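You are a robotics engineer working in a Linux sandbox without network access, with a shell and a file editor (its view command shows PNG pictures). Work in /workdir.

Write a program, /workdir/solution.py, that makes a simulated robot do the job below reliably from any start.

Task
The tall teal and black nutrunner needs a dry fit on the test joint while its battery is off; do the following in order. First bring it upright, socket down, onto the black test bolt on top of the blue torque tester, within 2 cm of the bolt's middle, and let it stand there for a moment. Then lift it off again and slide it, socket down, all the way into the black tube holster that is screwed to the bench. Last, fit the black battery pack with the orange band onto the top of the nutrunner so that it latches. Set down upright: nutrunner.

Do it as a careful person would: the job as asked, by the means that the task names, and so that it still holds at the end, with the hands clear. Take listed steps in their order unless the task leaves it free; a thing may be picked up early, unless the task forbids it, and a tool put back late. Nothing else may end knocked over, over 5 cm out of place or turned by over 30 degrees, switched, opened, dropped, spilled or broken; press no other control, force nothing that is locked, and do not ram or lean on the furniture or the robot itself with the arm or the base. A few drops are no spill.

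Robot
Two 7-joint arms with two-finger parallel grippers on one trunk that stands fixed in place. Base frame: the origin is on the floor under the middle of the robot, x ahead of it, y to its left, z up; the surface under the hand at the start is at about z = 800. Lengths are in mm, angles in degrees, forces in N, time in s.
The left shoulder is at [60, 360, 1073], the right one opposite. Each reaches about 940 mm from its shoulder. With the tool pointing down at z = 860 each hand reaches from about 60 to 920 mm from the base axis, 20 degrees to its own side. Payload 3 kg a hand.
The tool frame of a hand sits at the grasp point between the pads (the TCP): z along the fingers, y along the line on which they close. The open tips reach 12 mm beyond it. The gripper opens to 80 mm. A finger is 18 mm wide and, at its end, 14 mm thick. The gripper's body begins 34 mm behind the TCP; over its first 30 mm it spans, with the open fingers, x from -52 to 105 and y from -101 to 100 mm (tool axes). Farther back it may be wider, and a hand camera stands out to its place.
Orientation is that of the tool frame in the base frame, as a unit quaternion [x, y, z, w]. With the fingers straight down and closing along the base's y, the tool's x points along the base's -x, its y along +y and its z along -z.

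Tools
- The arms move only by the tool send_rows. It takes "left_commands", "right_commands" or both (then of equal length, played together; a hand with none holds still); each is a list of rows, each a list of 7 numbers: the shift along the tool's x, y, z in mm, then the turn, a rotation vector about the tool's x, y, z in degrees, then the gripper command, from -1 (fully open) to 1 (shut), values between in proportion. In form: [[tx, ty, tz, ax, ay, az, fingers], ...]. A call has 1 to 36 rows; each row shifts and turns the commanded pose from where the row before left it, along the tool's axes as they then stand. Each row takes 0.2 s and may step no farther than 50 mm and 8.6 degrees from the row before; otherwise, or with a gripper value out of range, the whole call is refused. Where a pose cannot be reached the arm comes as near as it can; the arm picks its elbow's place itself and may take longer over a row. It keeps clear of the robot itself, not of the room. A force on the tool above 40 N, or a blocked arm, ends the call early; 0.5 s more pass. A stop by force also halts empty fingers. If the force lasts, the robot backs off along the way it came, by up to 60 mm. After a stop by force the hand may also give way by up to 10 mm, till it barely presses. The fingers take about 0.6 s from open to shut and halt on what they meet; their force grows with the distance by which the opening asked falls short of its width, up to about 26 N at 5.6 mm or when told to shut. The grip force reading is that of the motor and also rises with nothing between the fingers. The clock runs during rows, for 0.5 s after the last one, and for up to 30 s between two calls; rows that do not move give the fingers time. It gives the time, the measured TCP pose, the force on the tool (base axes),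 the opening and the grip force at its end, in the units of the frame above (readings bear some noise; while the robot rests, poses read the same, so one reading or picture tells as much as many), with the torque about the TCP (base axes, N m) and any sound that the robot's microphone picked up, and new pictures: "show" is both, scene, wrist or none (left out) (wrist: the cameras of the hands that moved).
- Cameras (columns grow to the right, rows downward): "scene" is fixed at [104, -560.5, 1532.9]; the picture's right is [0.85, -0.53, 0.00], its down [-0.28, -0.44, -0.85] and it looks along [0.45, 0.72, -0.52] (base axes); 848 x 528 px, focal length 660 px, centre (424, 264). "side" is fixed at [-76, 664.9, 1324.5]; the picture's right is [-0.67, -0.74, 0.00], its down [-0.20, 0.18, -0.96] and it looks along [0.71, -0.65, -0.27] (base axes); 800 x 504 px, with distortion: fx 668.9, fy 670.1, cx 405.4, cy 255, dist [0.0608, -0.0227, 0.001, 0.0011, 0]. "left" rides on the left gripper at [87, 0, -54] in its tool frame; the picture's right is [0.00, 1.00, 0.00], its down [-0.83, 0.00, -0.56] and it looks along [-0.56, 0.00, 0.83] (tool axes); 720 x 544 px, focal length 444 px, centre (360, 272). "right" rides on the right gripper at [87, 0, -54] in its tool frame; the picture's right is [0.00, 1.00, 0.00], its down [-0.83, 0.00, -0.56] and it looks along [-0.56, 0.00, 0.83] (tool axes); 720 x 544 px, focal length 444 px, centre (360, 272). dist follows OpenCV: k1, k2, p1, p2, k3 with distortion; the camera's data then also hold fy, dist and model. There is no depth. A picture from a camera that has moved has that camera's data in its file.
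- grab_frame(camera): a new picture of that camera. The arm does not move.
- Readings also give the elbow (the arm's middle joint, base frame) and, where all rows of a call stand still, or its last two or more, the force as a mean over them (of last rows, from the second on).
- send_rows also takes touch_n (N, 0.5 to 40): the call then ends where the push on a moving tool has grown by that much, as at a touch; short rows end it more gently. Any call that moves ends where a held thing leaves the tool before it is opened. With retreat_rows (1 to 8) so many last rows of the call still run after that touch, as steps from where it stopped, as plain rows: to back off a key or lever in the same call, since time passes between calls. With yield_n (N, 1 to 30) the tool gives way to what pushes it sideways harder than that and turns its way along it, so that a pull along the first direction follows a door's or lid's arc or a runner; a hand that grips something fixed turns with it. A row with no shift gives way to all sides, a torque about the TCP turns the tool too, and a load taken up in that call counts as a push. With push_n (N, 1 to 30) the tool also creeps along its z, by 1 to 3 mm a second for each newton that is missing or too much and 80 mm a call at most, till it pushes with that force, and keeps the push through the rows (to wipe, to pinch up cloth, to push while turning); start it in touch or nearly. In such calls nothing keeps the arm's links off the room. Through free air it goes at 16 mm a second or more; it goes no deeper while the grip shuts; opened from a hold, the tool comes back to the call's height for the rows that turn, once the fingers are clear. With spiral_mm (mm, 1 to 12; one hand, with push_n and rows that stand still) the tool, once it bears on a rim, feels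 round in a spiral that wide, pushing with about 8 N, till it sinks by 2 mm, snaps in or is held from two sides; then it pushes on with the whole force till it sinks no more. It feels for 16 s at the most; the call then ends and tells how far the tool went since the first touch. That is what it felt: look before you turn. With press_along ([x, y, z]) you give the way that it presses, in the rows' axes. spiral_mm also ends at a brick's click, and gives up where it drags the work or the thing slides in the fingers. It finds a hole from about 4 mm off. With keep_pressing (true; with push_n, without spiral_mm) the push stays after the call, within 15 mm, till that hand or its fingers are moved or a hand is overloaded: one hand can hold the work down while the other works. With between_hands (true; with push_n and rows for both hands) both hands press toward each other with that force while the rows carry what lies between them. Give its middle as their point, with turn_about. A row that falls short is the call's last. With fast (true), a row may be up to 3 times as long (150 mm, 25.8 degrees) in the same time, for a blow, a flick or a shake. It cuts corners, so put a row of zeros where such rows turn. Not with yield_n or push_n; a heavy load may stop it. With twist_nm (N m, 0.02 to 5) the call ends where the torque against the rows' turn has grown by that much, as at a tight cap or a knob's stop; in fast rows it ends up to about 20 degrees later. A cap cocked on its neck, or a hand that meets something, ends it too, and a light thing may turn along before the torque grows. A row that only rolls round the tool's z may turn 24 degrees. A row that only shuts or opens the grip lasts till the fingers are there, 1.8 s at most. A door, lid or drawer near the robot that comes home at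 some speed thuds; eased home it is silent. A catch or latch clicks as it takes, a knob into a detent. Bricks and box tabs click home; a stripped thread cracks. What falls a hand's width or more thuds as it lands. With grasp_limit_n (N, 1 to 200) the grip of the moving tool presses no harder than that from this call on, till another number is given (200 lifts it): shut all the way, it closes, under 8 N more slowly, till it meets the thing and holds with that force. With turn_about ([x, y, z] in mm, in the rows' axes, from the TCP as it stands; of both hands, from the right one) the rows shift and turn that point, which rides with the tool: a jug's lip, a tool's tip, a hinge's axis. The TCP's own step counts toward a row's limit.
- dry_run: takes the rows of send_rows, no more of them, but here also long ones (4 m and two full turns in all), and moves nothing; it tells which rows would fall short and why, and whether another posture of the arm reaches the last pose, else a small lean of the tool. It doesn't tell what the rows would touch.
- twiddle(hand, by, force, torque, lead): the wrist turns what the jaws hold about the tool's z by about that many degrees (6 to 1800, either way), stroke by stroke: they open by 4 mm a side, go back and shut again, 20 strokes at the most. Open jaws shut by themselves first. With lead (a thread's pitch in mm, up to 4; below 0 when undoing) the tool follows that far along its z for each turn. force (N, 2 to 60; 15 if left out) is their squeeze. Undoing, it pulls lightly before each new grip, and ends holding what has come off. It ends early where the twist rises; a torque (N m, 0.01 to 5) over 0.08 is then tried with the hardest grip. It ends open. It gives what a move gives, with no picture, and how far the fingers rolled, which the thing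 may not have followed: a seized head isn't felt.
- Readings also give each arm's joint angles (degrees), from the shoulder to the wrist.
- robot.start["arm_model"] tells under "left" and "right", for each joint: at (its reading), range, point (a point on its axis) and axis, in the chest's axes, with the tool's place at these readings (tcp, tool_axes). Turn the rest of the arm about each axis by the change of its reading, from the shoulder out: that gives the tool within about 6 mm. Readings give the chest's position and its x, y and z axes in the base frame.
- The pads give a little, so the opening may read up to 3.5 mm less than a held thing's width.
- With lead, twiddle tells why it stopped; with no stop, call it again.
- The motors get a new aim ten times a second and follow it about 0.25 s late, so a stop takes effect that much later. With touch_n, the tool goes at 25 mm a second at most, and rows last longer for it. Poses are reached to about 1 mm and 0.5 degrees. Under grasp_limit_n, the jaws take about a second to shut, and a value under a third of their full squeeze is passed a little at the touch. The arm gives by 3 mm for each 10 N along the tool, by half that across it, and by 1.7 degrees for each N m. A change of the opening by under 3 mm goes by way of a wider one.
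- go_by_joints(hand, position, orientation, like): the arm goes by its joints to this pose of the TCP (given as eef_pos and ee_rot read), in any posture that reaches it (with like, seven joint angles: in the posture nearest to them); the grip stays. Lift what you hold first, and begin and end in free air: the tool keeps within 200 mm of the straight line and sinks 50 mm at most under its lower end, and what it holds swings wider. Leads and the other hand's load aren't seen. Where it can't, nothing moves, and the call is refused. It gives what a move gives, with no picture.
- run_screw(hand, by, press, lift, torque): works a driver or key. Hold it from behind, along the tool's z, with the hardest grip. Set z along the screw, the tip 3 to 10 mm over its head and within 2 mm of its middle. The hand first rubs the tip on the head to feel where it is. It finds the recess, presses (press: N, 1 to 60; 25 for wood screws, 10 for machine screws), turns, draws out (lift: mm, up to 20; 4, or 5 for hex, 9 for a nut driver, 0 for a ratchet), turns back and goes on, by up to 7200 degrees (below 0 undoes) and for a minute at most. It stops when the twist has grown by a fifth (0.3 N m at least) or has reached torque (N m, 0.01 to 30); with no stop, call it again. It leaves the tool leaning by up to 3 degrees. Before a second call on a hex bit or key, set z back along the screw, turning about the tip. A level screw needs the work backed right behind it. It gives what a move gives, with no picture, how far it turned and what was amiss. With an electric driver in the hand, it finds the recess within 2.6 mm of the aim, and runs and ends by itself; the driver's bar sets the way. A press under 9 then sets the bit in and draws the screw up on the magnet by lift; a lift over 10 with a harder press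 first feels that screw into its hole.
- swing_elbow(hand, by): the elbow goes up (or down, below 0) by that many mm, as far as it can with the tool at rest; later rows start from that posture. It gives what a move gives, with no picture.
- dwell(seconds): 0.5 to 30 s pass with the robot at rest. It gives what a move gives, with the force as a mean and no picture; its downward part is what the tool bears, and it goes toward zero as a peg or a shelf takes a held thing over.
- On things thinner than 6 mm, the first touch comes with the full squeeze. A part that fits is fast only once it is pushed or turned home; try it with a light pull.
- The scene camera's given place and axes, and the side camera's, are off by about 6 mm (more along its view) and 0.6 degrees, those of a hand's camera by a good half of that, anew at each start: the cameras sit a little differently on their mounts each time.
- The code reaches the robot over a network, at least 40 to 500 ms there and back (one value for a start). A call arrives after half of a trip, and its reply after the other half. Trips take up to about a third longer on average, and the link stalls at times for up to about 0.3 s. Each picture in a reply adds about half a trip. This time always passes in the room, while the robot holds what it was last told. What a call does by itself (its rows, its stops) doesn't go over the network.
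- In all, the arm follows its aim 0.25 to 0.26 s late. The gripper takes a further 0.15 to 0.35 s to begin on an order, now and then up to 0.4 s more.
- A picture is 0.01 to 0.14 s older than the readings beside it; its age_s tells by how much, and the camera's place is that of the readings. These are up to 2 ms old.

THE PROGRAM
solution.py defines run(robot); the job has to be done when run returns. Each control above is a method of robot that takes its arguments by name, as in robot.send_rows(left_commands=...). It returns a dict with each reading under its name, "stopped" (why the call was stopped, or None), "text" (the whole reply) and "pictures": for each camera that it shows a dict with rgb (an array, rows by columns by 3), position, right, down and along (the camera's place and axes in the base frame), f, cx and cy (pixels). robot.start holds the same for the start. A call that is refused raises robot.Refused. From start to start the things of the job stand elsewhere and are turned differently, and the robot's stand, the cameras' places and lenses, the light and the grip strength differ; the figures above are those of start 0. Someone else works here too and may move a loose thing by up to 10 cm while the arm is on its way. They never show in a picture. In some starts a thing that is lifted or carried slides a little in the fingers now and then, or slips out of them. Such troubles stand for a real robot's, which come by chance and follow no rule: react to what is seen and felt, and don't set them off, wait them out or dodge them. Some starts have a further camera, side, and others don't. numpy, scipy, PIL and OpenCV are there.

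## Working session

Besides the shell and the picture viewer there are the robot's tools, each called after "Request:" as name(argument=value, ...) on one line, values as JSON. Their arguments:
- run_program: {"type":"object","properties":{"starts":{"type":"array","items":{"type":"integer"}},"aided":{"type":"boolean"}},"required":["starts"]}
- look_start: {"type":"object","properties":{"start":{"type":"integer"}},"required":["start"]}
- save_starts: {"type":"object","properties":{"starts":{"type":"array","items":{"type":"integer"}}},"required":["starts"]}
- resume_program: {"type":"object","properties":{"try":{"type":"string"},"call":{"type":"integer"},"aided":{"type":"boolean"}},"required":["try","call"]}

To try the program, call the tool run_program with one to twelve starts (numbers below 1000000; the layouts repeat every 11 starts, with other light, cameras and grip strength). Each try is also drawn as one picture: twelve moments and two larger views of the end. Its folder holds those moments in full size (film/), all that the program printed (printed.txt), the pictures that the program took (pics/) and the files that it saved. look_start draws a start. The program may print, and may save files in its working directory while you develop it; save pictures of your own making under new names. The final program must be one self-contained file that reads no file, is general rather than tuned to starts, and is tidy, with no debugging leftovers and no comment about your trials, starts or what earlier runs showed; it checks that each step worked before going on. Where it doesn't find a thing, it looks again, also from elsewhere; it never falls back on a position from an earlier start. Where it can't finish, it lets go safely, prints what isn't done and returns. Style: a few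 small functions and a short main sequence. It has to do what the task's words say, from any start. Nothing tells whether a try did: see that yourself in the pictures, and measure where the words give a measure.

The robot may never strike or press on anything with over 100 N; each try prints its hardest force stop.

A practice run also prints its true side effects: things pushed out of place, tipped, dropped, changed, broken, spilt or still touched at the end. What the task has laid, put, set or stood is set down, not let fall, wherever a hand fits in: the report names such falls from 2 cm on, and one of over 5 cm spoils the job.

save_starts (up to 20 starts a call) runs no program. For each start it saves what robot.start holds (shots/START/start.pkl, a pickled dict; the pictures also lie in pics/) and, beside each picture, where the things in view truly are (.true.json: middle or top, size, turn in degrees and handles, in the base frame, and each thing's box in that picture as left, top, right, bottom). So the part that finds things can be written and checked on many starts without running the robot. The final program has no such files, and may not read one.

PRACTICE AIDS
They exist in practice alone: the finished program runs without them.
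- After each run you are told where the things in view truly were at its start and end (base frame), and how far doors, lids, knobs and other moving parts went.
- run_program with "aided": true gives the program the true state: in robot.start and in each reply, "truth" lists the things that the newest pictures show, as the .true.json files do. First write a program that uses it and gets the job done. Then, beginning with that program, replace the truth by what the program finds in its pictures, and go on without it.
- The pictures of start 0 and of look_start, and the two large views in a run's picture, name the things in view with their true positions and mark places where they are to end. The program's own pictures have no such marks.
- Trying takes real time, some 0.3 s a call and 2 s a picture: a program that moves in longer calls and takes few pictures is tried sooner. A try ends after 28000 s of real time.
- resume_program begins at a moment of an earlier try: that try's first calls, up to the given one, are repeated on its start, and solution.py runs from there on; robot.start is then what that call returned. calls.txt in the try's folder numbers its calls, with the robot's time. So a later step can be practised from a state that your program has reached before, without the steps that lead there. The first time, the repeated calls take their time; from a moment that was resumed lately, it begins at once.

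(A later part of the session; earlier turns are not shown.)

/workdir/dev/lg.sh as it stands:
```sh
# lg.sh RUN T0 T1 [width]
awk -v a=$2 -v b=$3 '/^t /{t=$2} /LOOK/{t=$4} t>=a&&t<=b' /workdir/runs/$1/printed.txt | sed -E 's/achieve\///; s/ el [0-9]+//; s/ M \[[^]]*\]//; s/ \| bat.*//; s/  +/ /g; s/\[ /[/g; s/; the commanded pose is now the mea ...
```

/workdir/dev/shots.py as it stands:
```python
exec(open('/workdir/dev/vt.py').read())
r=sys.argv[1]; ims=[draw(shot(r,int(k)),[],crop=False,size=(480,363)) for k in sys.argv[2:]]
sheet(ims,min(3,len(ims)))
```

Request:
run_program(starts=[20,26,28,30,31,32], aided=true)

```text
start 20: the program ran to its end; ended at 824 s after 270 calls; force stops 0; side effects: none; picture: runs/042_start20/film.png
truly, at the start (base frame, mm): cordless nutrunner middle [543.0, 344.0, 940.0], turned -151.0 degrees; torque tester middle [730.0, 125.0, 826.0], turned -90.0 degrees; tool holster top [770.0, 270.0, 812.0], turned -90.0 degrees; direction switch middle [514.0, 335.0, 1062.0], slid to 0.0 (shut 0.0, open 12.0); nutrunner trigger middle [556.0, 320.0, 1000.0], slid to -0.0 (shut 0.0, open 6.0)
truly, at the end (base frame, mm): cordless nutrunner middle [771.0, 270.0, 954.0], turned -22.0 degrees; torque tester middle [730.0, 125.0, 826.0], turned -90.0 degrees; tool holster top [770.0, 270.0, 812.0], turned -90.0 degrees; battery pack middle [773.0, 270.0, 1120.0], turned -22.0 degrees; direction switch middle [798.0, 254.0, 1076.0], slid to 0.0 (shut 0.0, open 12.0); nutrunner trigger middle [782.0, 295.0, 1014.0], slid to -0.0 (shut 0.0, open 6.0); seat pan middle [779.0, -510.0, 843.0], turned -90.0 degrees; left nest clamp middle [755.0, -269.0, 882.0], turned to 0.0 degrees (shut 0.0, open 100.0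); pallet switch middle [725.0, 455.0, 882.0], turned to 0.0 degrees (shut 0.0, open 90.0); right nest clamp middle [755.0, -751.0, 882.0], turned to 0.0 degrees (shut 0.0, open 100.0); test bolt middle [750.0, 125.0, 856.0], turned to 0.0 degrees (shut 0.0, open 790.0); emergency stop button middle [820.0, 440.0, 898.0], slid to 0.0 (shut 0.0, open 8.0); alignment pin middle [695.0, -200.0, 827.0], turned -70.0 degrees
truly, parts that move: direction switch slides from 0 (shut) to 12 (open) mm: 0 at the start, 0 to 0.1 on the way, 0 at the end; nutrunner trigger slides from 0 (shut) to 6 (open) mm: -0 at the start, -0 to -0 on the way, -0 at the end; left nest clamp turns from 0 (shut) to 100 (open) degrees: 0 at the start, 0 to 0 on the way, 0 at the end; right nest clamp turns from 0 (shut) to 100 (open) degrees: 0 at the start, 0 to 0 on the way, 0 at the end; test bolt turns from 0 (shut) to 790 (open) degrees: 0 at the start, 0 to 0 on the way, 0 at the end; pallet switch turns from 0 (shut) to 90 (open) degrees: 0 at the start, 0 to 0 on the way, 0 at the end; emergency stop button slides from 0 (shut) to 8 (open) mm: 0 at the start, 0 to 0 on the way, 0 at the end; scanner trigger slides from 0 (shut) to 4 (open) mm: -0 at the start, -0 to -0 on the way, -0 at the end
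                                                                                                                                                                                                                                                                                                                                                                                                                                                                                                                                                                                                                                                                                                                                                                                                                                                                                                                                                                                                                                                                                                                                                                                                                                                                                                                                                                                                                                                                                                                                                                                                                                                                                                                                                                                                                                                                                                                                                                                                                                                                                                                                                                                                                                                                                                                                                                                                                                                                                                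                                                                                           RETURNED

start 26: the program ran to its end; ended at 509 s after 205 calls; force stops 1, the hardest at 40 N; side effects: none; picture: runs/042_start26/film.png
truly, at the start (base frame, mm): cordless nutrunner middle [399.0, 296.0, 940.0], turned -179.0 degrees; torque tester middle [680.0, 125.0, 826.0], turned -90.0 degrees; tool holster top [720.0, 270.0, 812.0], turned -90.0 degrees; direction switch middle [369.0, 302.0, 1062.0], slid to 0.0 (shut 0.0, open 12.0); nutrunner trigger middle [399.0, 269.0, 1000.0], slid to -0.0 (shut 0.0, open 6.0); pallet switch middle [675.0, 455.0, 882.0], turned to 0.0 degrees (shut 0.0, open 90.0); slide switch middle [675.0, 545.0, 882.0], turned to 0.0 degrees (shut 0.0, open 90.0); emergency stop button middle [770.0, 440.0, 898.0], slid to 0.0 (shut 0.0, open 8.0)
truly, at the end (base frame, mm): cordless nutrunner middle [721.0, 271.0, 955.0], turned -22.0 degrees; torque tester middle [680.0, 125.0, 826.0], turned -90.0 degrees; tool holster top [720.0, 270.0, 812.0], turned -90.0 degrees; battery pack middle [722.0, 274.0, 1121.0], turned -22.0 degrees; direction switch middle [746.0, 256.0, 1077.0], slid to 0.0 (shut 0.0, open 12.0); nutrunner trigger middle [731.0, 297.0, 1014.0], slid to -0.0 (shut 0.0, open 6.0); seat pan middle [729.0, -510.0, 843.0], turned -90.0 degrees; left nest clamp middle [705.0, -269.0, 882.0], turned to 0.0 degrees (shut 0.0, open 100.0); right nest clamp middle [705.0, -751.0, 882.0], turned to 0.0 degrees (shut 0.0, open 100.0); pallet switch middle [675.0, 455.0, 882.0], turned to 0.0 degrees (shut 0.0, open 90.0); emergency stop button middle [770.0, 440.0, 898.0], slid to 0.0 (shut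 0.0, open 8.0); test bolt middle [700.0, 125.0, 856.0], turned to -0.0 degrees (shut 0.0, open 790.0); alignment pin middle [645.0, -200.0, 827.0], turned -70.0 degrees
truly, parts that move: direction switch slides from 0 (shut) to 12 (open) mm: 0 at the start, 0 to 0 on the way, 0 at the end; nutrunner trigger slides from 0 (shut) to 6 (open) mm: -0 at the start, -0 to -0 on the way, -0 at the end; pallet switch turns from 0 (shut) to 90 (open) degrees: 0 at the start, 0 to 0 on the way, 0 at the end; slide switch turns from 0 (shut) to 90 (open) degrees: 0 at the start, 0 to 0 on the way, 0 at the end; emergency stop button slides from 0 (shut) to 8 (open) mm: 0 at the start, 0 to 0 on the way, 0 at the end; left nest clamp turns from 0 (shut) to 100 (open) degrees: 0 at the start, 0 to 0 on the way, 0 at the end; right nest clamp turns from 0 (shut) to 100 (open) degrees: 0 at the start, 0 to 0 on the way, 0 at the end; test bolt turns from 0 (shut) to 790 (open) degrees: 0 at the start, 0 to 0 on the way, -0 at the end
                                                                                                                                                                                                                                                                                                                                                                                                                                                                                                                                                                                                                                                                                                                                                                                                                                                                                                                                                                                                                                                                                                                                                                                                                                                                                                                                                                                                              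                                                                                                                                                                                                                                                                                                                                                                                                                                                                                                                                                                                                                                                                                                                                                                                                                                                                                                                                                                                                                                                                                                                                                                             RETURNED

start 28: the program ran to its end; ended at 345 s after 137 calls; force stops 0; side effects: none; picture: runs/042_start28/film.png
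truly, at the start (base frame, mm): cordless nutrunner middle [490.0, -26.0, 940.0], turned 139.0 degrees; torque tester middle [680.0, 25.0, 826.0], turned -90.0 degrees; tool holster top [720.0, 170.0, 812.0], turned -90.0 degrees; direction switch middle [471.0, -2.0, 1062.0], slid to 0.0 (shut 0.0, open 12.0); nutrunner trigger middle [472.0, -47.0, 1000.0], slid to -0.0 (shut 0.0, open 6.0); battery pack middle [480.0, -200.0, 826.0], turned -90.0 degrees; left nest clamp middle [705.0, -370.0, 882.0], turned to 0.0 degrees (shut 0.0, open 100.0); flange bolt middle [645.0, -185.0, 826.0], turned -44.0 degrees; alignment pin middle [645.0, -265.0, 827.0], turned -90.0 degrees; alignment pin middle [645.0, -300.0, 827.0], turned -70.0 degrees; flange bolt middle [645.0, -140.0, 826.0], turned -67.0 degrees; pallet switch middle [675.0, 355.0, 882.0], turned to 0.0 degrees (shut 0.0, open 90.0); flange bolt middle [680.0, -185.0, 826.0], turned 25.0 degrees; flange bolt middle [645.0, -95.0, 826.0], turned -90.0 degrees
truly, at the end (base frame, mm): cordless nutrunner middle [721.0, 170.0, 956.0], turned -27.0 degrees; torque tester middle [680.0, 25.0, 826.0], turned -90.0 degrees; tool holster top [720.0, 170.0, 812.0], turned -90.0 degrees; battery pack middle [723.0, 171.0, 1122.0], turned -27.0 degrees; direction switch middle [746.0, 152.0, 1078.0], slid to 0.1 (shut 0.0, open 12.0); nutrunner trigger middle [734.0, 195.0, 1016.0], slid to -0.0 (shut 0.0, open 6.0); left nest clamp middle [705.0, -370.0, 882.0], turned to 0.0 degrees (shut 0.0, open 100.0); seat pan middle [729.0, -610.0, 843.0], turned -90.0 degrees; alignment pin middle [645.0, -300.0, 827.0], turned -70.0 degrees; alignment pin middle [645.0, -265.0, 827.0], turned -90.0 degrees; pallet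 switch middle [675.0, 355.0, 882.0], turned to 0.0 degrees (shut 0.0, open 90.0); test bolt middle [700.0, 25.0, 856.0], turned to -0.0 degrees (shut 0.0, open 790.0); emergency stop button middle [770.0, 340.0, 898.0], slid to 0.0 (shut 0.0, open 8.0); flange bolt middle [645.0, -185.0, 826.0], turned -44.0 degrees; flange bolt middle [680.0, -185.0, 826.0], turned 25.0 degrees
truly, parts that move: direction switch slides from 0 (shut) to 12 (open) mm: 0 at the start, 0 to 0.1 on the way, 0.1 at the end; nutrunner trigger slides from 0 (shut) to 6 (open) mm: -0 at the start, -0 to -0 on the way, -0 at the end; left nest clamp turns from 0 (shut) to 100 (open) degrees: 0 at the start, 0 to 0 on the way, 0 at the end; pallet switch turns from 0 (shut) to 90 (open) degrees: 0 at the start, 0 to 0 on the way, 0 at the end; test bolt turns from 0 (shut) to 790 (open) degrees: 0 at the start, 0 to 0 on the way, -0 at the end; emergency stop button slides from 0 (shut) to 8 (open) mm: 0 at the start, 0 to 0 on the way, 0 at the end; scanner trigger slides from 0 (shut) to 4 (open) mm: -0 at the start, -0 to -0 on the way, -0 at the end; slide switch turns from 0 (shut) to 90 (open) degrees: 0 at the start, 0 to 0 on the way, 0 at the end
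                                                                                                                                                                                                                                                                                                                                                                                                                                                                                                                                                                                                                                                                                                                                                                                                                                                                                                                                                                                                                                                                                                                                                                                                                                                                                                                                                                                                                                                                                                                                                                                                                                                                                                                                                                                                                                                                                                                                                                                                                                                                                                                                                                                                                                                                                                                                                                                                                                                                                                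                                                                                           RETURNED

start 30: the program ran to its end; ended at 532 s after 185 calls; force stops 0; side effects: none; picture: runs/042_start30/film.png
truly, at the start (base frame, mm): cordless nutrunner middle [450.0, -23.0, 940.0], turned 119.0 degrees; torque tester middle [680.0, 75.0, 826.0], turned -90.0 degrees; tool holster top [720.0, 220.0, 812.0], turned -90.0 degrees; direction switch middle [441.0, 6.0, 1062.0], slid to 0.0 (shut 0.0, open 12.0); nutrunner trigger middle [426.0, -36.0, 1000.0], slid to -0.0 (shut 0.0, open 6.0); battery pack middle [480.0, -150.0, 826.0], turned -90.0 degrees
truly, at the end (base frame, mm): cordless nutrunner middle [721.0, 221.0, 954.0], turned -22.0 degrees; torque tester middle [680.0, 75.0, 826.0], turned -90.0 degrees; tool holster top [720.0, 220.0, 812.0], turned -90.0 degrees; battery pack middle [722.0, 223.0, 1120.0], turned -22.0 degrees; direction switch middle [747.0, 206.0, 1076.0], slid to 0.2 (shut 0.0, open 12.0); nutrunner trigger middle [731.0, 247.0, 1014.0], slid to -0.0 (shut 0.0, open 6.0); left nest clamp middle [705.0, -320.0, 882.0], turned to 0.0 degrees (shut 0.0, open 100.0); seat pan middle [729.0, -560.0, 843.0], turned -90.0 degrees; alignment pin middle [645.0, -250.0, 827.0], turned -70.0 degrees; pallet switch middle [675.0, 405.0, 882.0], turned to 0.0 degrees (shut 0.0, open 90.0); alignment pin middle [645.0, -215.0, 827.0], turned -90.0 degrees; test bolt middle [700.0, 75.0, 856.0], turned to -0.0 degrees (shut 0.0, open 790.0)
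truly, parts that move: direction switch slides from 0 (shut) to 12 (open) mm: 0 at the start, 0 to 0.3 on the way, 0.2 at the end; nutrunner trigger slides from 0 (shut) to 6 (open) mm: -0 at the start, -0 to -0 on the way, -0 at the end; left nest clamp turns from 0 (shut) to 100 (open) degrees: 0 at the start, 0 to 0 on the way, 0 at the end; test bolt turns from 0 (shut) to 790 (open) degrees: 0 at the start, 0 to 0 on the way, -0 at the end; pallet switch turns from 0 (shut) to 90 (open) degrees: 0 at the start, 0 to 0 on the way, 0 at the end; emergency stop button slides from 0 (shut) to 8 (open) mm: 0 at the start, 0 to 0 on the way, 0 at the end; scanner trigger slides from 0 (shut) to 4 (open) mm: -0 at the start, -0 to -0 on the way, -0 at the end; slide switch turns from 0 (shut) to 90 (open) degrees: 0 at the start, 0 to 0 on the way, 0 at the end
                                                                                                                                                                                                                                                                                                                                                                                                                                                                                                                                                                                                                                                                                                                                                                                                                                                                                                                                                                                                                                                                                                                                                                                                                                                                                                                                                                                                                                                                                                                                                                                       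                                                                                                                                                                                                                                                                                                                                                                                                                                                                                                                                                                                                                                                                                                                                                                                                                                                                                                                                                                                                    RETURNED

start 31: the program ran to its end; ended at 483 s after 196 calls; force stops 0; side effects: none; picture: runs/042_start31/film.png
truly, at the start (base frame, mm): cordless nutrunner middle [543.0, 344.0, 940.0], turned -151.0 degrees; torque tester middle [730.0, 125.0, 826.0], turned -90.0 degrees; tool holster top [770.0, 270.0, 812.0], turned -90.0 degrees; direction switch middle [514.0, 335.0, 1062.0], slid to 0.0 (shut 0.0, open 12.0); nutrunner trigger middle [556.0, 320.0, 1000.0], slid to -0.0 (shut 0.0, open 6.0); battery pack middle [530.0, -100.0, 826.0], turned -90.0 degrees
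truly, at the end (base frame, mm): cordless nutrunner middle [771.0, 269.0, 954.0], turned -23.0 degrees; torque tester middle [730.0, 125.0, 826.0], turned -90.0 degrees; tool holster top [770.0, 270.0, 812.0], turned -90.0 degrees; battery pack middle [774.0, 269.0, 1120.0], turned -23.0 degrees; direction switch middle [798.0, 252.0, 1076.0], slid to 0.0 (shut 0.0, open 12.0); seat pan middle [779.0, -510.0, 843.0], turned -90.0 degrees; left nest clamp middle [755.0, -269.0, 882.0], turned to 0.0 degrees (shut 0.0, open 100.0); pallet switch middle [725.0, 455.0, 882.0], turned to 0.0 degrees (shut 0.0, open 90.0); right nest clamp middle [755.0, -751.0, 882.0], turned to 0.0 degrees (shut 0.0, open 100.0); test bolt middle [750.0, 125.0, 856.0], turned to 0.0 degrees (shut 0.0, open 790.0); emergency stop button middle [820.0, 440.0, 898.0], slid to 0.0 (shut 0.0, open 8.0); alignment pin middle [695.0, -200.0, 827.0], turned -70.0 degrees
truly, parts that move: direction switch slides from 0 (shut) to 12 (open) mm: 0 at the start, 0 to 0.1 on the way, 0 at the end; nutrunner trigger slides from 0 (shut) to 6 (open) mm: -0 at the start, -0 to -0 on the way, -0 at the end; left nest clamp turns from 0 (shut) to 100 (open) degrees: 0 at the start, 0 to 0 on the way, 0 at the end; right nest clamp turns from 0 (shut) to 100 (open) degrees: 0 at the start, 0 to 0 on the way, 0 at the end; test bolt turns from 0 (shut) to 790 (open) degrees: 0 at the start, 0 to 0 on the way, 0 at the end; pallet switch turns from 0 (shut) to 90 (open) degrees: 0 at the start, 0 to 0 on the way, 0 at the end; emergency stop button slides from 0 (shut) to 8 (open) mm: 0 at the start, 0 to 0 on the way, 0 at the end; scanner trigger slides from 0 (shut) to 4 (open) mm: -0 at the start, -0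 to -0 on the way, -0 at the end
                                                                                                                                                                                                                                                                                                                                                                                                                                                                                                                                                                                                                                                                                                                                                                                                                                                                                                                                                                                                                                                                                                                                                                                                                                                                                                                                                                                                                                                                                                                                                                                                                                                                                                                                                                                                                                                                                                                                                                                                                                                                                                                                                                                                                                                                                                                                                                                                                                                               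                                                                                                                            RETURNED

start 32: the program ran to its end; ended at 480 s after 198 calls; force stops 0; side effects: none; picture: runs/042_start32/film.png
truly, at the start (base frame, mm): cordless nutrunner middle [586.0, 94.0, 940.0], turned -107.0 degrees; torque tester middle [680.0, 75.0, 826.0], turned -90.0 degrees; tool holster top [720.0, 220.0, 812.0], turned -90.0 degrees; direction switch middle [572.0, 68.0, 1062.0], slid to 0.0 (shut 0.0, open 12.0); nutrunner trigger middle [612.0, 86.0, 1000.0], slid to -0.0 (shut 0.0, open 6.0); battery pack middle [480.0, -150.0, 826.0], turned -90.0 degrees; pallet switch middle [675.0, 405.0, 882.0], turned to 0.0 degrees (shut 0.0, open 90.0); left nest clamp middle [705.0, -319.0, 882.0], turned to 0.0 degrees (shut 0.0, open 100.0); flange bolt middle [645.0, -135.0, 826.0], turned -44.0 degrees; alignment pin middle [645.0, -215.0, 827.0], turned -90.0 degrees; flange bolt middle [645.0, -90.0, 826.0], turned -67.0 degrees; alignment pin middle [645.0, -250.0, 827.0], turned -70.0 degrees; flange bolt middle [680.0, -135.0, 826.0], turned 25.0 degrees
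truly, at the end (base frame, mm): cordless nutrunner middle [721.0, 221.0, 955.0], turned -23.0 degrees; torque tester middle [680.0, 75.0, 826.0], turned -90.0 degrees; tool holster top [720.0, 220.0, 812.0], turned -90.0 degrees; battery pack middle [722.0, 223.0, 1121.0], turned -23.0 degrees; direction switch middle [746.0, 206.0, 1077.0], slid to 0.0 (shut 0.0, open 12.0); nutrunner trigger middle [732.0, 247.0, 1015.0], slid to -0.0 (shut 0.0, open 6.0); left nest clamp middle [705.0, -319.0, 882.0], turned to 0.0 degrees (shut 0.0, open 100.0); seat pan middle [729.0, -560.0, 843.0], turned -90.0 degrees; alignment pin middle [645.0, -250.0, 827.0], turned -70.0 degrees; pallet switch middle [675.0, 405.0, 882.0], turned to 0.0 degrees (shut 0.0, open 90.0); alignment pin middle [645.0, -215.0, 827.0], turned -90.0 degrees; emergency stop button middle [770.0, 390.0, 898.0], slid to 0.0 (shut 0.0, open 8.0); test bolt middle [700.0, 75.0, 856.0], turned to -0.0 degrees (shut 0.0, open 790.0); right nest clamp middle [705.0, -801.0, 882.0], turned to 0.0 degrees (shut 0.0, open 100.0)
truly, parts that move: direction switch slides from 0 (shut) to 12 (open) mm: 0 at the start, 0 to 0.1 on the way, 0 at the end; nutrunner trigger slides from 0 (shut) to 6 (open) mm: -0 at the start, -0 to -0 on the way, -0 at the end; pallet switch turns from 0 (shut) to 90 (open) degrees: 0 at the start, 0 to 0 on the way, 0 at the end; left nest clamp turns from 0 (shut) to 100 (open) degrees: 0 at the start, 0 to 0 on the way, 0 at the end; right nest clamp turns from 0 (shut) to 100 (open) degrees: 0 at the start, 0 to 0 on the way, 0 at the end; test bolt turns from 0 (shut) to 790 (open) degrees: 0 at the start, 0 to 0 on the way, -0 at the end; emergency stop button slides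 from 0 (shut) to 8 (open) mm: 0 at the start, 0 to 0 on the way, 0 at the end; scanner trigger slides from 0 (shut) to 4 (open) mm: -0 at the start, -0 to -0 on the way, -0 at the end
                                                                                                                                                                                                                                                                                                                                                                                                                                                                                                                                                                                                                                                                                                                                                                                                                                                                                                                                                                                                                                                                                                                                                                                                                                                                                                                                                                                                                                                                                                                                                                                                                                                                                                                                                                                                                                                                                                                                                                                                                                                                                                                                                                                                                                                                                                       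                                                                                                                                                                                                                                                                                    RETURNED
```

```bash
cd /workdir; python dev/brief.py 042 700
```

```text
== 042_start20 RETURNED ['824.0'] hold61 SLIP dry_fit/lift_nutrunner/brin [89s #6] N slipped out of the left hand. down hold62 [277s #15] N is not to be seen at the fingers. down hold62 p-1 p5 p-1 hold61 p-2 p-2 hold49 SNAP
== 042_start26 RETURNED ['508.8'] hold62 [82s #6] left hand did not get where it was sent. down hold62 p0 hold62 p33 p-1 p0 hold49 SNAP
== 042_start28 RETURNED ['345.0'] hold62 p0 hold61 p-1 p1 hold49 SNAP
== 042_start30 RETURNED ['531.5'] hold61 p0 hold62 p-6 p-1 hold50 SLIP fit_battery/carry/move [346s #26] battery slipped out of the left hand. hold50 SLIP fit_battery/carry/move [415s #32] battery slipped out of the left hand. hold49 SNAP
== 042_start31 RETURNED ['483.0'] hold62 SLIP dry_fit/lift_nutrunner/brin [79s #6] N slipped out of the left hand. down hold62 p6 p0 hold62 p-1 p-1 hold49 SNAP
== 042_start32 RETURNED ['479.9'] hold61 SLIP dry_fit/lift_nutrunner/brin [86s #7] N slipped out of the left hand. down hold61 p-1 hold61 p32 p-1 p0 hold49 SNAP
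```

```bash
cd /workdir; sh dev/lg.sh 042_start20 250 345 200; for r in 042_start30 040_start6; do grep -B2 "left the tool" runs/$r/printed.txt | cut -c1-150; grep "LOOK.*fit_battery/take/find" runs/$r/printed.txt | sed 's/achieve.*| bat/bat/'; done
```

```text
t 256.1 dry_fit/bring/carry/move [564.8 140.6 1170.9] yaw -21 F [0.5 -0.3 -8.4] gap 62.0 42.0 | other F [0.7 0. 0.2] gap 45.8 [30 14 11 116 140 46 -153]
t 259.8 bring/carry/move [751.2 123.4 1156. ] yaw -30 F [-0.1 -0.4 -8.5] gap 62.0 41.9 | other F [0.1 -0.7 0.3] gap 45.8 [28 38 5 81 131 38 -141]
 LOOK 14 t 260.9 dry_fit/bring/look_at_load | cor [750.0, 125.0, 1037.0] 150.0 1
 near 0.67 249 [749. 126.1 895.5] yaw -30.5 tilt 0.7
 held [27.7 -2. 259.1] 1.42
t 274.9 bring/carry/move [750.5 124.8 1161. ] yaw -29 F [-0. 0. -8.8] gap 62.0 42.1 | other F [0.2 -0.3 0. ] gap 45.8 [28 38 5 81 130 38 -141]
t 277.6 dry_fit/stand_on_bolt/bring/carry/move [750. 125.1 1127. ] yaw -29 F [0.3 0. -8.4] gap 62.0 42.0 | other F [-0.4 -0.1 0.1] gap 45.8 [28 40 5 82 134 40 -145]
 LOOK 15 t 278.7 dry_fit/lower_into/bring/look_at_load | cor [750.0, 126.0, 1008.0] 151.0 0
 near 0.46 249 [755.3 96.5 892.7] yaw -56.9 tilt 6.9
Trouble: the nutrunner is not to be seen at the fingers.
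t 292.8 clear_hand/put_down/move [750.7 123.8 1176.4] yaw -29 F [-0.2 -0.1 -8.4] gap 62.0 42.2 | other F [-0.5 1. 0.1] gap 45.8 [28 37 5 81 130 37 -140]
t 296.3 clear_hand/put_down/move [563.8 145. 1174.5] yaw -19 F [0.5 -0.3 -8.3] gap 62.0 41.9 | other F [-0.1 -0.3 -1. ] gap 46.2 [30 15 11 114 137 47 -150]
t 299.1 clear_hand/put_down/move [565.3 144.2 1086.4] yaw -19 F [0.1 -0.3 -8.6] gap 62.0 42.0 | other F [-0.2 0.2 -0.1] gap 46.1 [30 23 10 116 140 54 -158]
t 301.9 clear_hand/bring/carry/move [566.8 145.7 1085. ] yaw -19 F [-0.3 -0.2 -8.8] gap 61.8 41.8 | other F [0.2 -0.1 0.4] gap 46.1 [30 24 10 115 140 54 -158]
 LOOK 16 t 302.9 put_down/bring/look_at_load | cor [567.0, 147.0, 965.0] 161.0 1
 near 0.74 146 [585.7 140.2 826.7] yaw -19.6 tilt 4.7
 held [7.7 -2.1 258.9] 20.04
t 312.5 clear_hand/bring/carry/move [566.9 144.3 1085.8] yaw -19 F [2.8 -0.3 -8.6] gap 61.8 41.4 | other F [-3.9 0.8 -0.4] gap 46.3 [30 24 10 116 140 54 -158]
 LOOK 17 t 313.6 put_down/bring/look_at_load | cor [559.0, 148.0, 966.0] 161.0 4
 near 0.71 196 [548.7 152.7 825.6] yaw -19.4 tilt 4.3
 held [27.8 -0.9 259.5] 20.17
t 324.9 clear_hand/bring/carry/move [565.6 145.5 1086.8] yaw -20 F [0.6 0.1 -8.7] gap 61.8 42.0 | other F [-0.3 0.2 0.3] gap 46.0 [30 24 10 115 140 54 -158]
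 LOOK 18 t 325.9 put_down/bring/look_at_load | cor [564.0, 145.0, 967.0] 160.0 1
 near 0.82 0 [561.9 145.2 826.1] yaw -19.7 tilt 0.8
 held [27.2 -1. 259.4] 0.59
t 328.9 clear_hand/bring/carry/move [564.6 145.2 1085.3] yaw -20 F [-0.1 -0.1 -8.5] gap 61.8 41.5 | other F [-0.1 -0.2 -0.2] gap 45.9 [30 24 10 115 139 54 -158]
t 332.4 clear_hand/shift/move/move [564.1 144.6 1060. ] yaw -20 F [0.3 0.2 -8.8] gap 61.8 41.7 STOP ['stopped in row 14 (left hand): touch'] | other F [0. -0.7 -0.5] gap 45.9 [30 27 10 115 141 56 -161
t 334.1 clear_hand/let_go/force/wait [564.3 145.3 1059.9] yaw -20 F [-0.1 -0.1 -7.5] gap 61.8 41.3 | other F [-0.1 -0.5 1.2] gap 45.9 [30 27 10 115 141 56 -161]
t 335.8 clear_hand/let_go/shift/move [564.2 144.5 1059.8] yaw -20 F [-0.1 0.3 -6.5] gap 61.8 42.0 | other F [0.9 0.4 -0.3] gap 45.9 [30 26 10 116 142 56 -161]
t 337.4 clear_hand/let_go/force/wait [564.1 144.4 1059.8] yaw -20 F [-0.1 0.1 -6.2] gap 61.8 41.9 | other F [0.5 -0.7 0.3] gap 45.9 [30 26 10 116 142 56 -161]
t 339.0 clear_hand/let_go/shift/move [563.7 144.5 1059.8] yaw -20 F [0.1 0.1 -1.6] gap 61.8 41.9 | other F [0.1 0.8 0.6] gap 45.9 [30 26 10 115 141 56 -160]
t 340.8 clear_hand/let_go/force/wait [563.7 144.6 1060. ] yaw -20 F [0.1 0.2 -0.1] gap 61.8 41.7 | other F [0.4 -0.1 -0.3] gap 45.9 [30 26 10 115 141 56 -160]
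t 342.3 clear_hand/let_go/open/wait [563.8 144.7 1060. ] yaw -20 F [0.3 0.1 -0.1] gap 62.1 12.9 | other F [-0.2 -0.3 0.9] gap 45.9 [30 26 10 115 141 56 -160]
t 343.8 clear_hand/let_go/open/wait [563.8 144.7 1060. ] yaw -20 F [0.5 -0.1 -0.2] gap 62.1 4.4 | other F [0.9 0.3 0.1] gap 45.9 [30 26 10 115 141 56 -160]
      gold 0.00 31.00
t 343.1 achieve/fit_battery/carry/move [ 479.9 -150.8  898.5] yaw 0 el 1295 F [ 0.1 -0.2 -4. ] M [0.01, 0.01, 0.02] gap 50.0 35.1    
t 346.3 achieve/fit_battery/carry/move [597.   -7.9 896.8] yaw 44 el 1306 F [1.7 1.6 0.1] M [-0.14, 0.05, -0.05] gap 0.0 27.5 STOP ['stopped in row 11
--
      gold -0.01 31.00
t 413.4 achieve/fit_battery/carry/move [531.1 -89.7 896.5] yaw 20 el 1304 F [-0.1  0.  -3.6] M [0.0, -0.01, -0.03] gap 50.0 35.0    
t 415.8 achieve/fit_battery/carry/move [602.7  -1.  895.7] yaw 47 el 1305 F [ 0.6  1.2 -0.3] M [-0.11, 0.06, 0.01] gap 0.0 27.0 STOP ['stopped in row 
   LOOK 21 t 287.3 achieve/fit_battery/take/find/find/lookouts | cor [720.0, 218.0, 954.0] -23.0 1
   LOOK 27 t 357.8 achieve/fit_battery/take/find/find/lookouts | cor [720.0, 218.0, 954.0] -23.0 1
   LOOK 33 t 427.0 achieve/fit_battery/take/find/find/lookouts | cor [720.0, 218.0, 954.0] -23.0 1
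   LOOK 25 t 314.0 achieve/fit_battery | cor [719.0, 168.0, 957.0] -27.0 1 | bat [480.0, -201.0, 851.0] -90.0 0
      gold 0.01 31.00
t 317.2 achieve/fit_battery/carry/move [ 479.9 -200.7  897. ] yaw -0 el 1266 F [ 0.2 -0.1 -0.2] M [0.04, -0.01, -0.01] gap 0.0 16.1 STOP ['stopped in 
   LOOK 20 t 262.2 bat [480.0, -200.0, 826.0] -90.0 0
   LOOK 26 t 328.9 bat [477.0, -206.0, 826.0] -90.0 0
```

```bash
cd /workdir; sh dev/lg.sh 042_start20 89 256 150 | grep -A2 LOOK | grep -v "^t \|^--"; python dev/shots.py 042_start20 8 9 10 11 12
```

```text
 LOOK 7 t 110.0 clear_hand/put_down/bring/look_at_load | cor [565.0, 144.0, 955.0] -28.0 0
 near 0.83 2 [564.4 143.5 814.1] yaw -27.8 tilt 0.2
 held [236.6 0.1 1.5] 9.16
 LOOK 8 t 114.1 clear_hand/put_down/bring/look_at_load | cor [566.0, 144.0, 964.0] -21.0 1
 near 0.90 0 [566.2 144.9 823.1] yaw -21.2 tilt 0.5
 held [237.2 -0.3 2.3] 1.08
 LOOK 9 t 158.4 dry_fit/lift_nutrunner/find/find/lookouts | cor [564.0, 141.0, 940.0] -20.0 0
 fit nutrunner 0.78 0.51 [564.2 141.7 799. ] yaw 159.6 tilt 0.0
 LOOK 10 t 192.2 dry_fit/take/take_hold/reach_for | cor [564.0, 141.0, 940.0] -20.0 0
 fit nutrunner 0.69 0.34 [563.7 141.6 798.8] yaw 159.7 tilt 0.0
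 LOOK 11 t 200.4 dry_fit/take/take_hold/reach_for | cor [564.0, 141.0, 940.0] -20.0 0
 fit nutrunner 0.65 0.33 [564. 141.3 798.9] yaw 159.8 tilt 0.0
 LOOK 12 t 219.1 dry_fit/lift_nutrunner/look_at_load | cor [563.0, 142.0, 940.0] 160.0 0
 near 0.78 67 [563.7 142.2 799.4] yaw -21.5 tilt 0.3
 held [27.8 -1.9 258.8] 1.15
 LOOK 13 t 241.7 lift_nutrunner/bring/look_at_load | cor [564.0, 142.0, 1049.0] 160.0 0
 near 0.69 245 [563.7 142.5 909.5] yaw -20.6 tilt 0.4
 held [28. -1.7 257.8] 1.04
```

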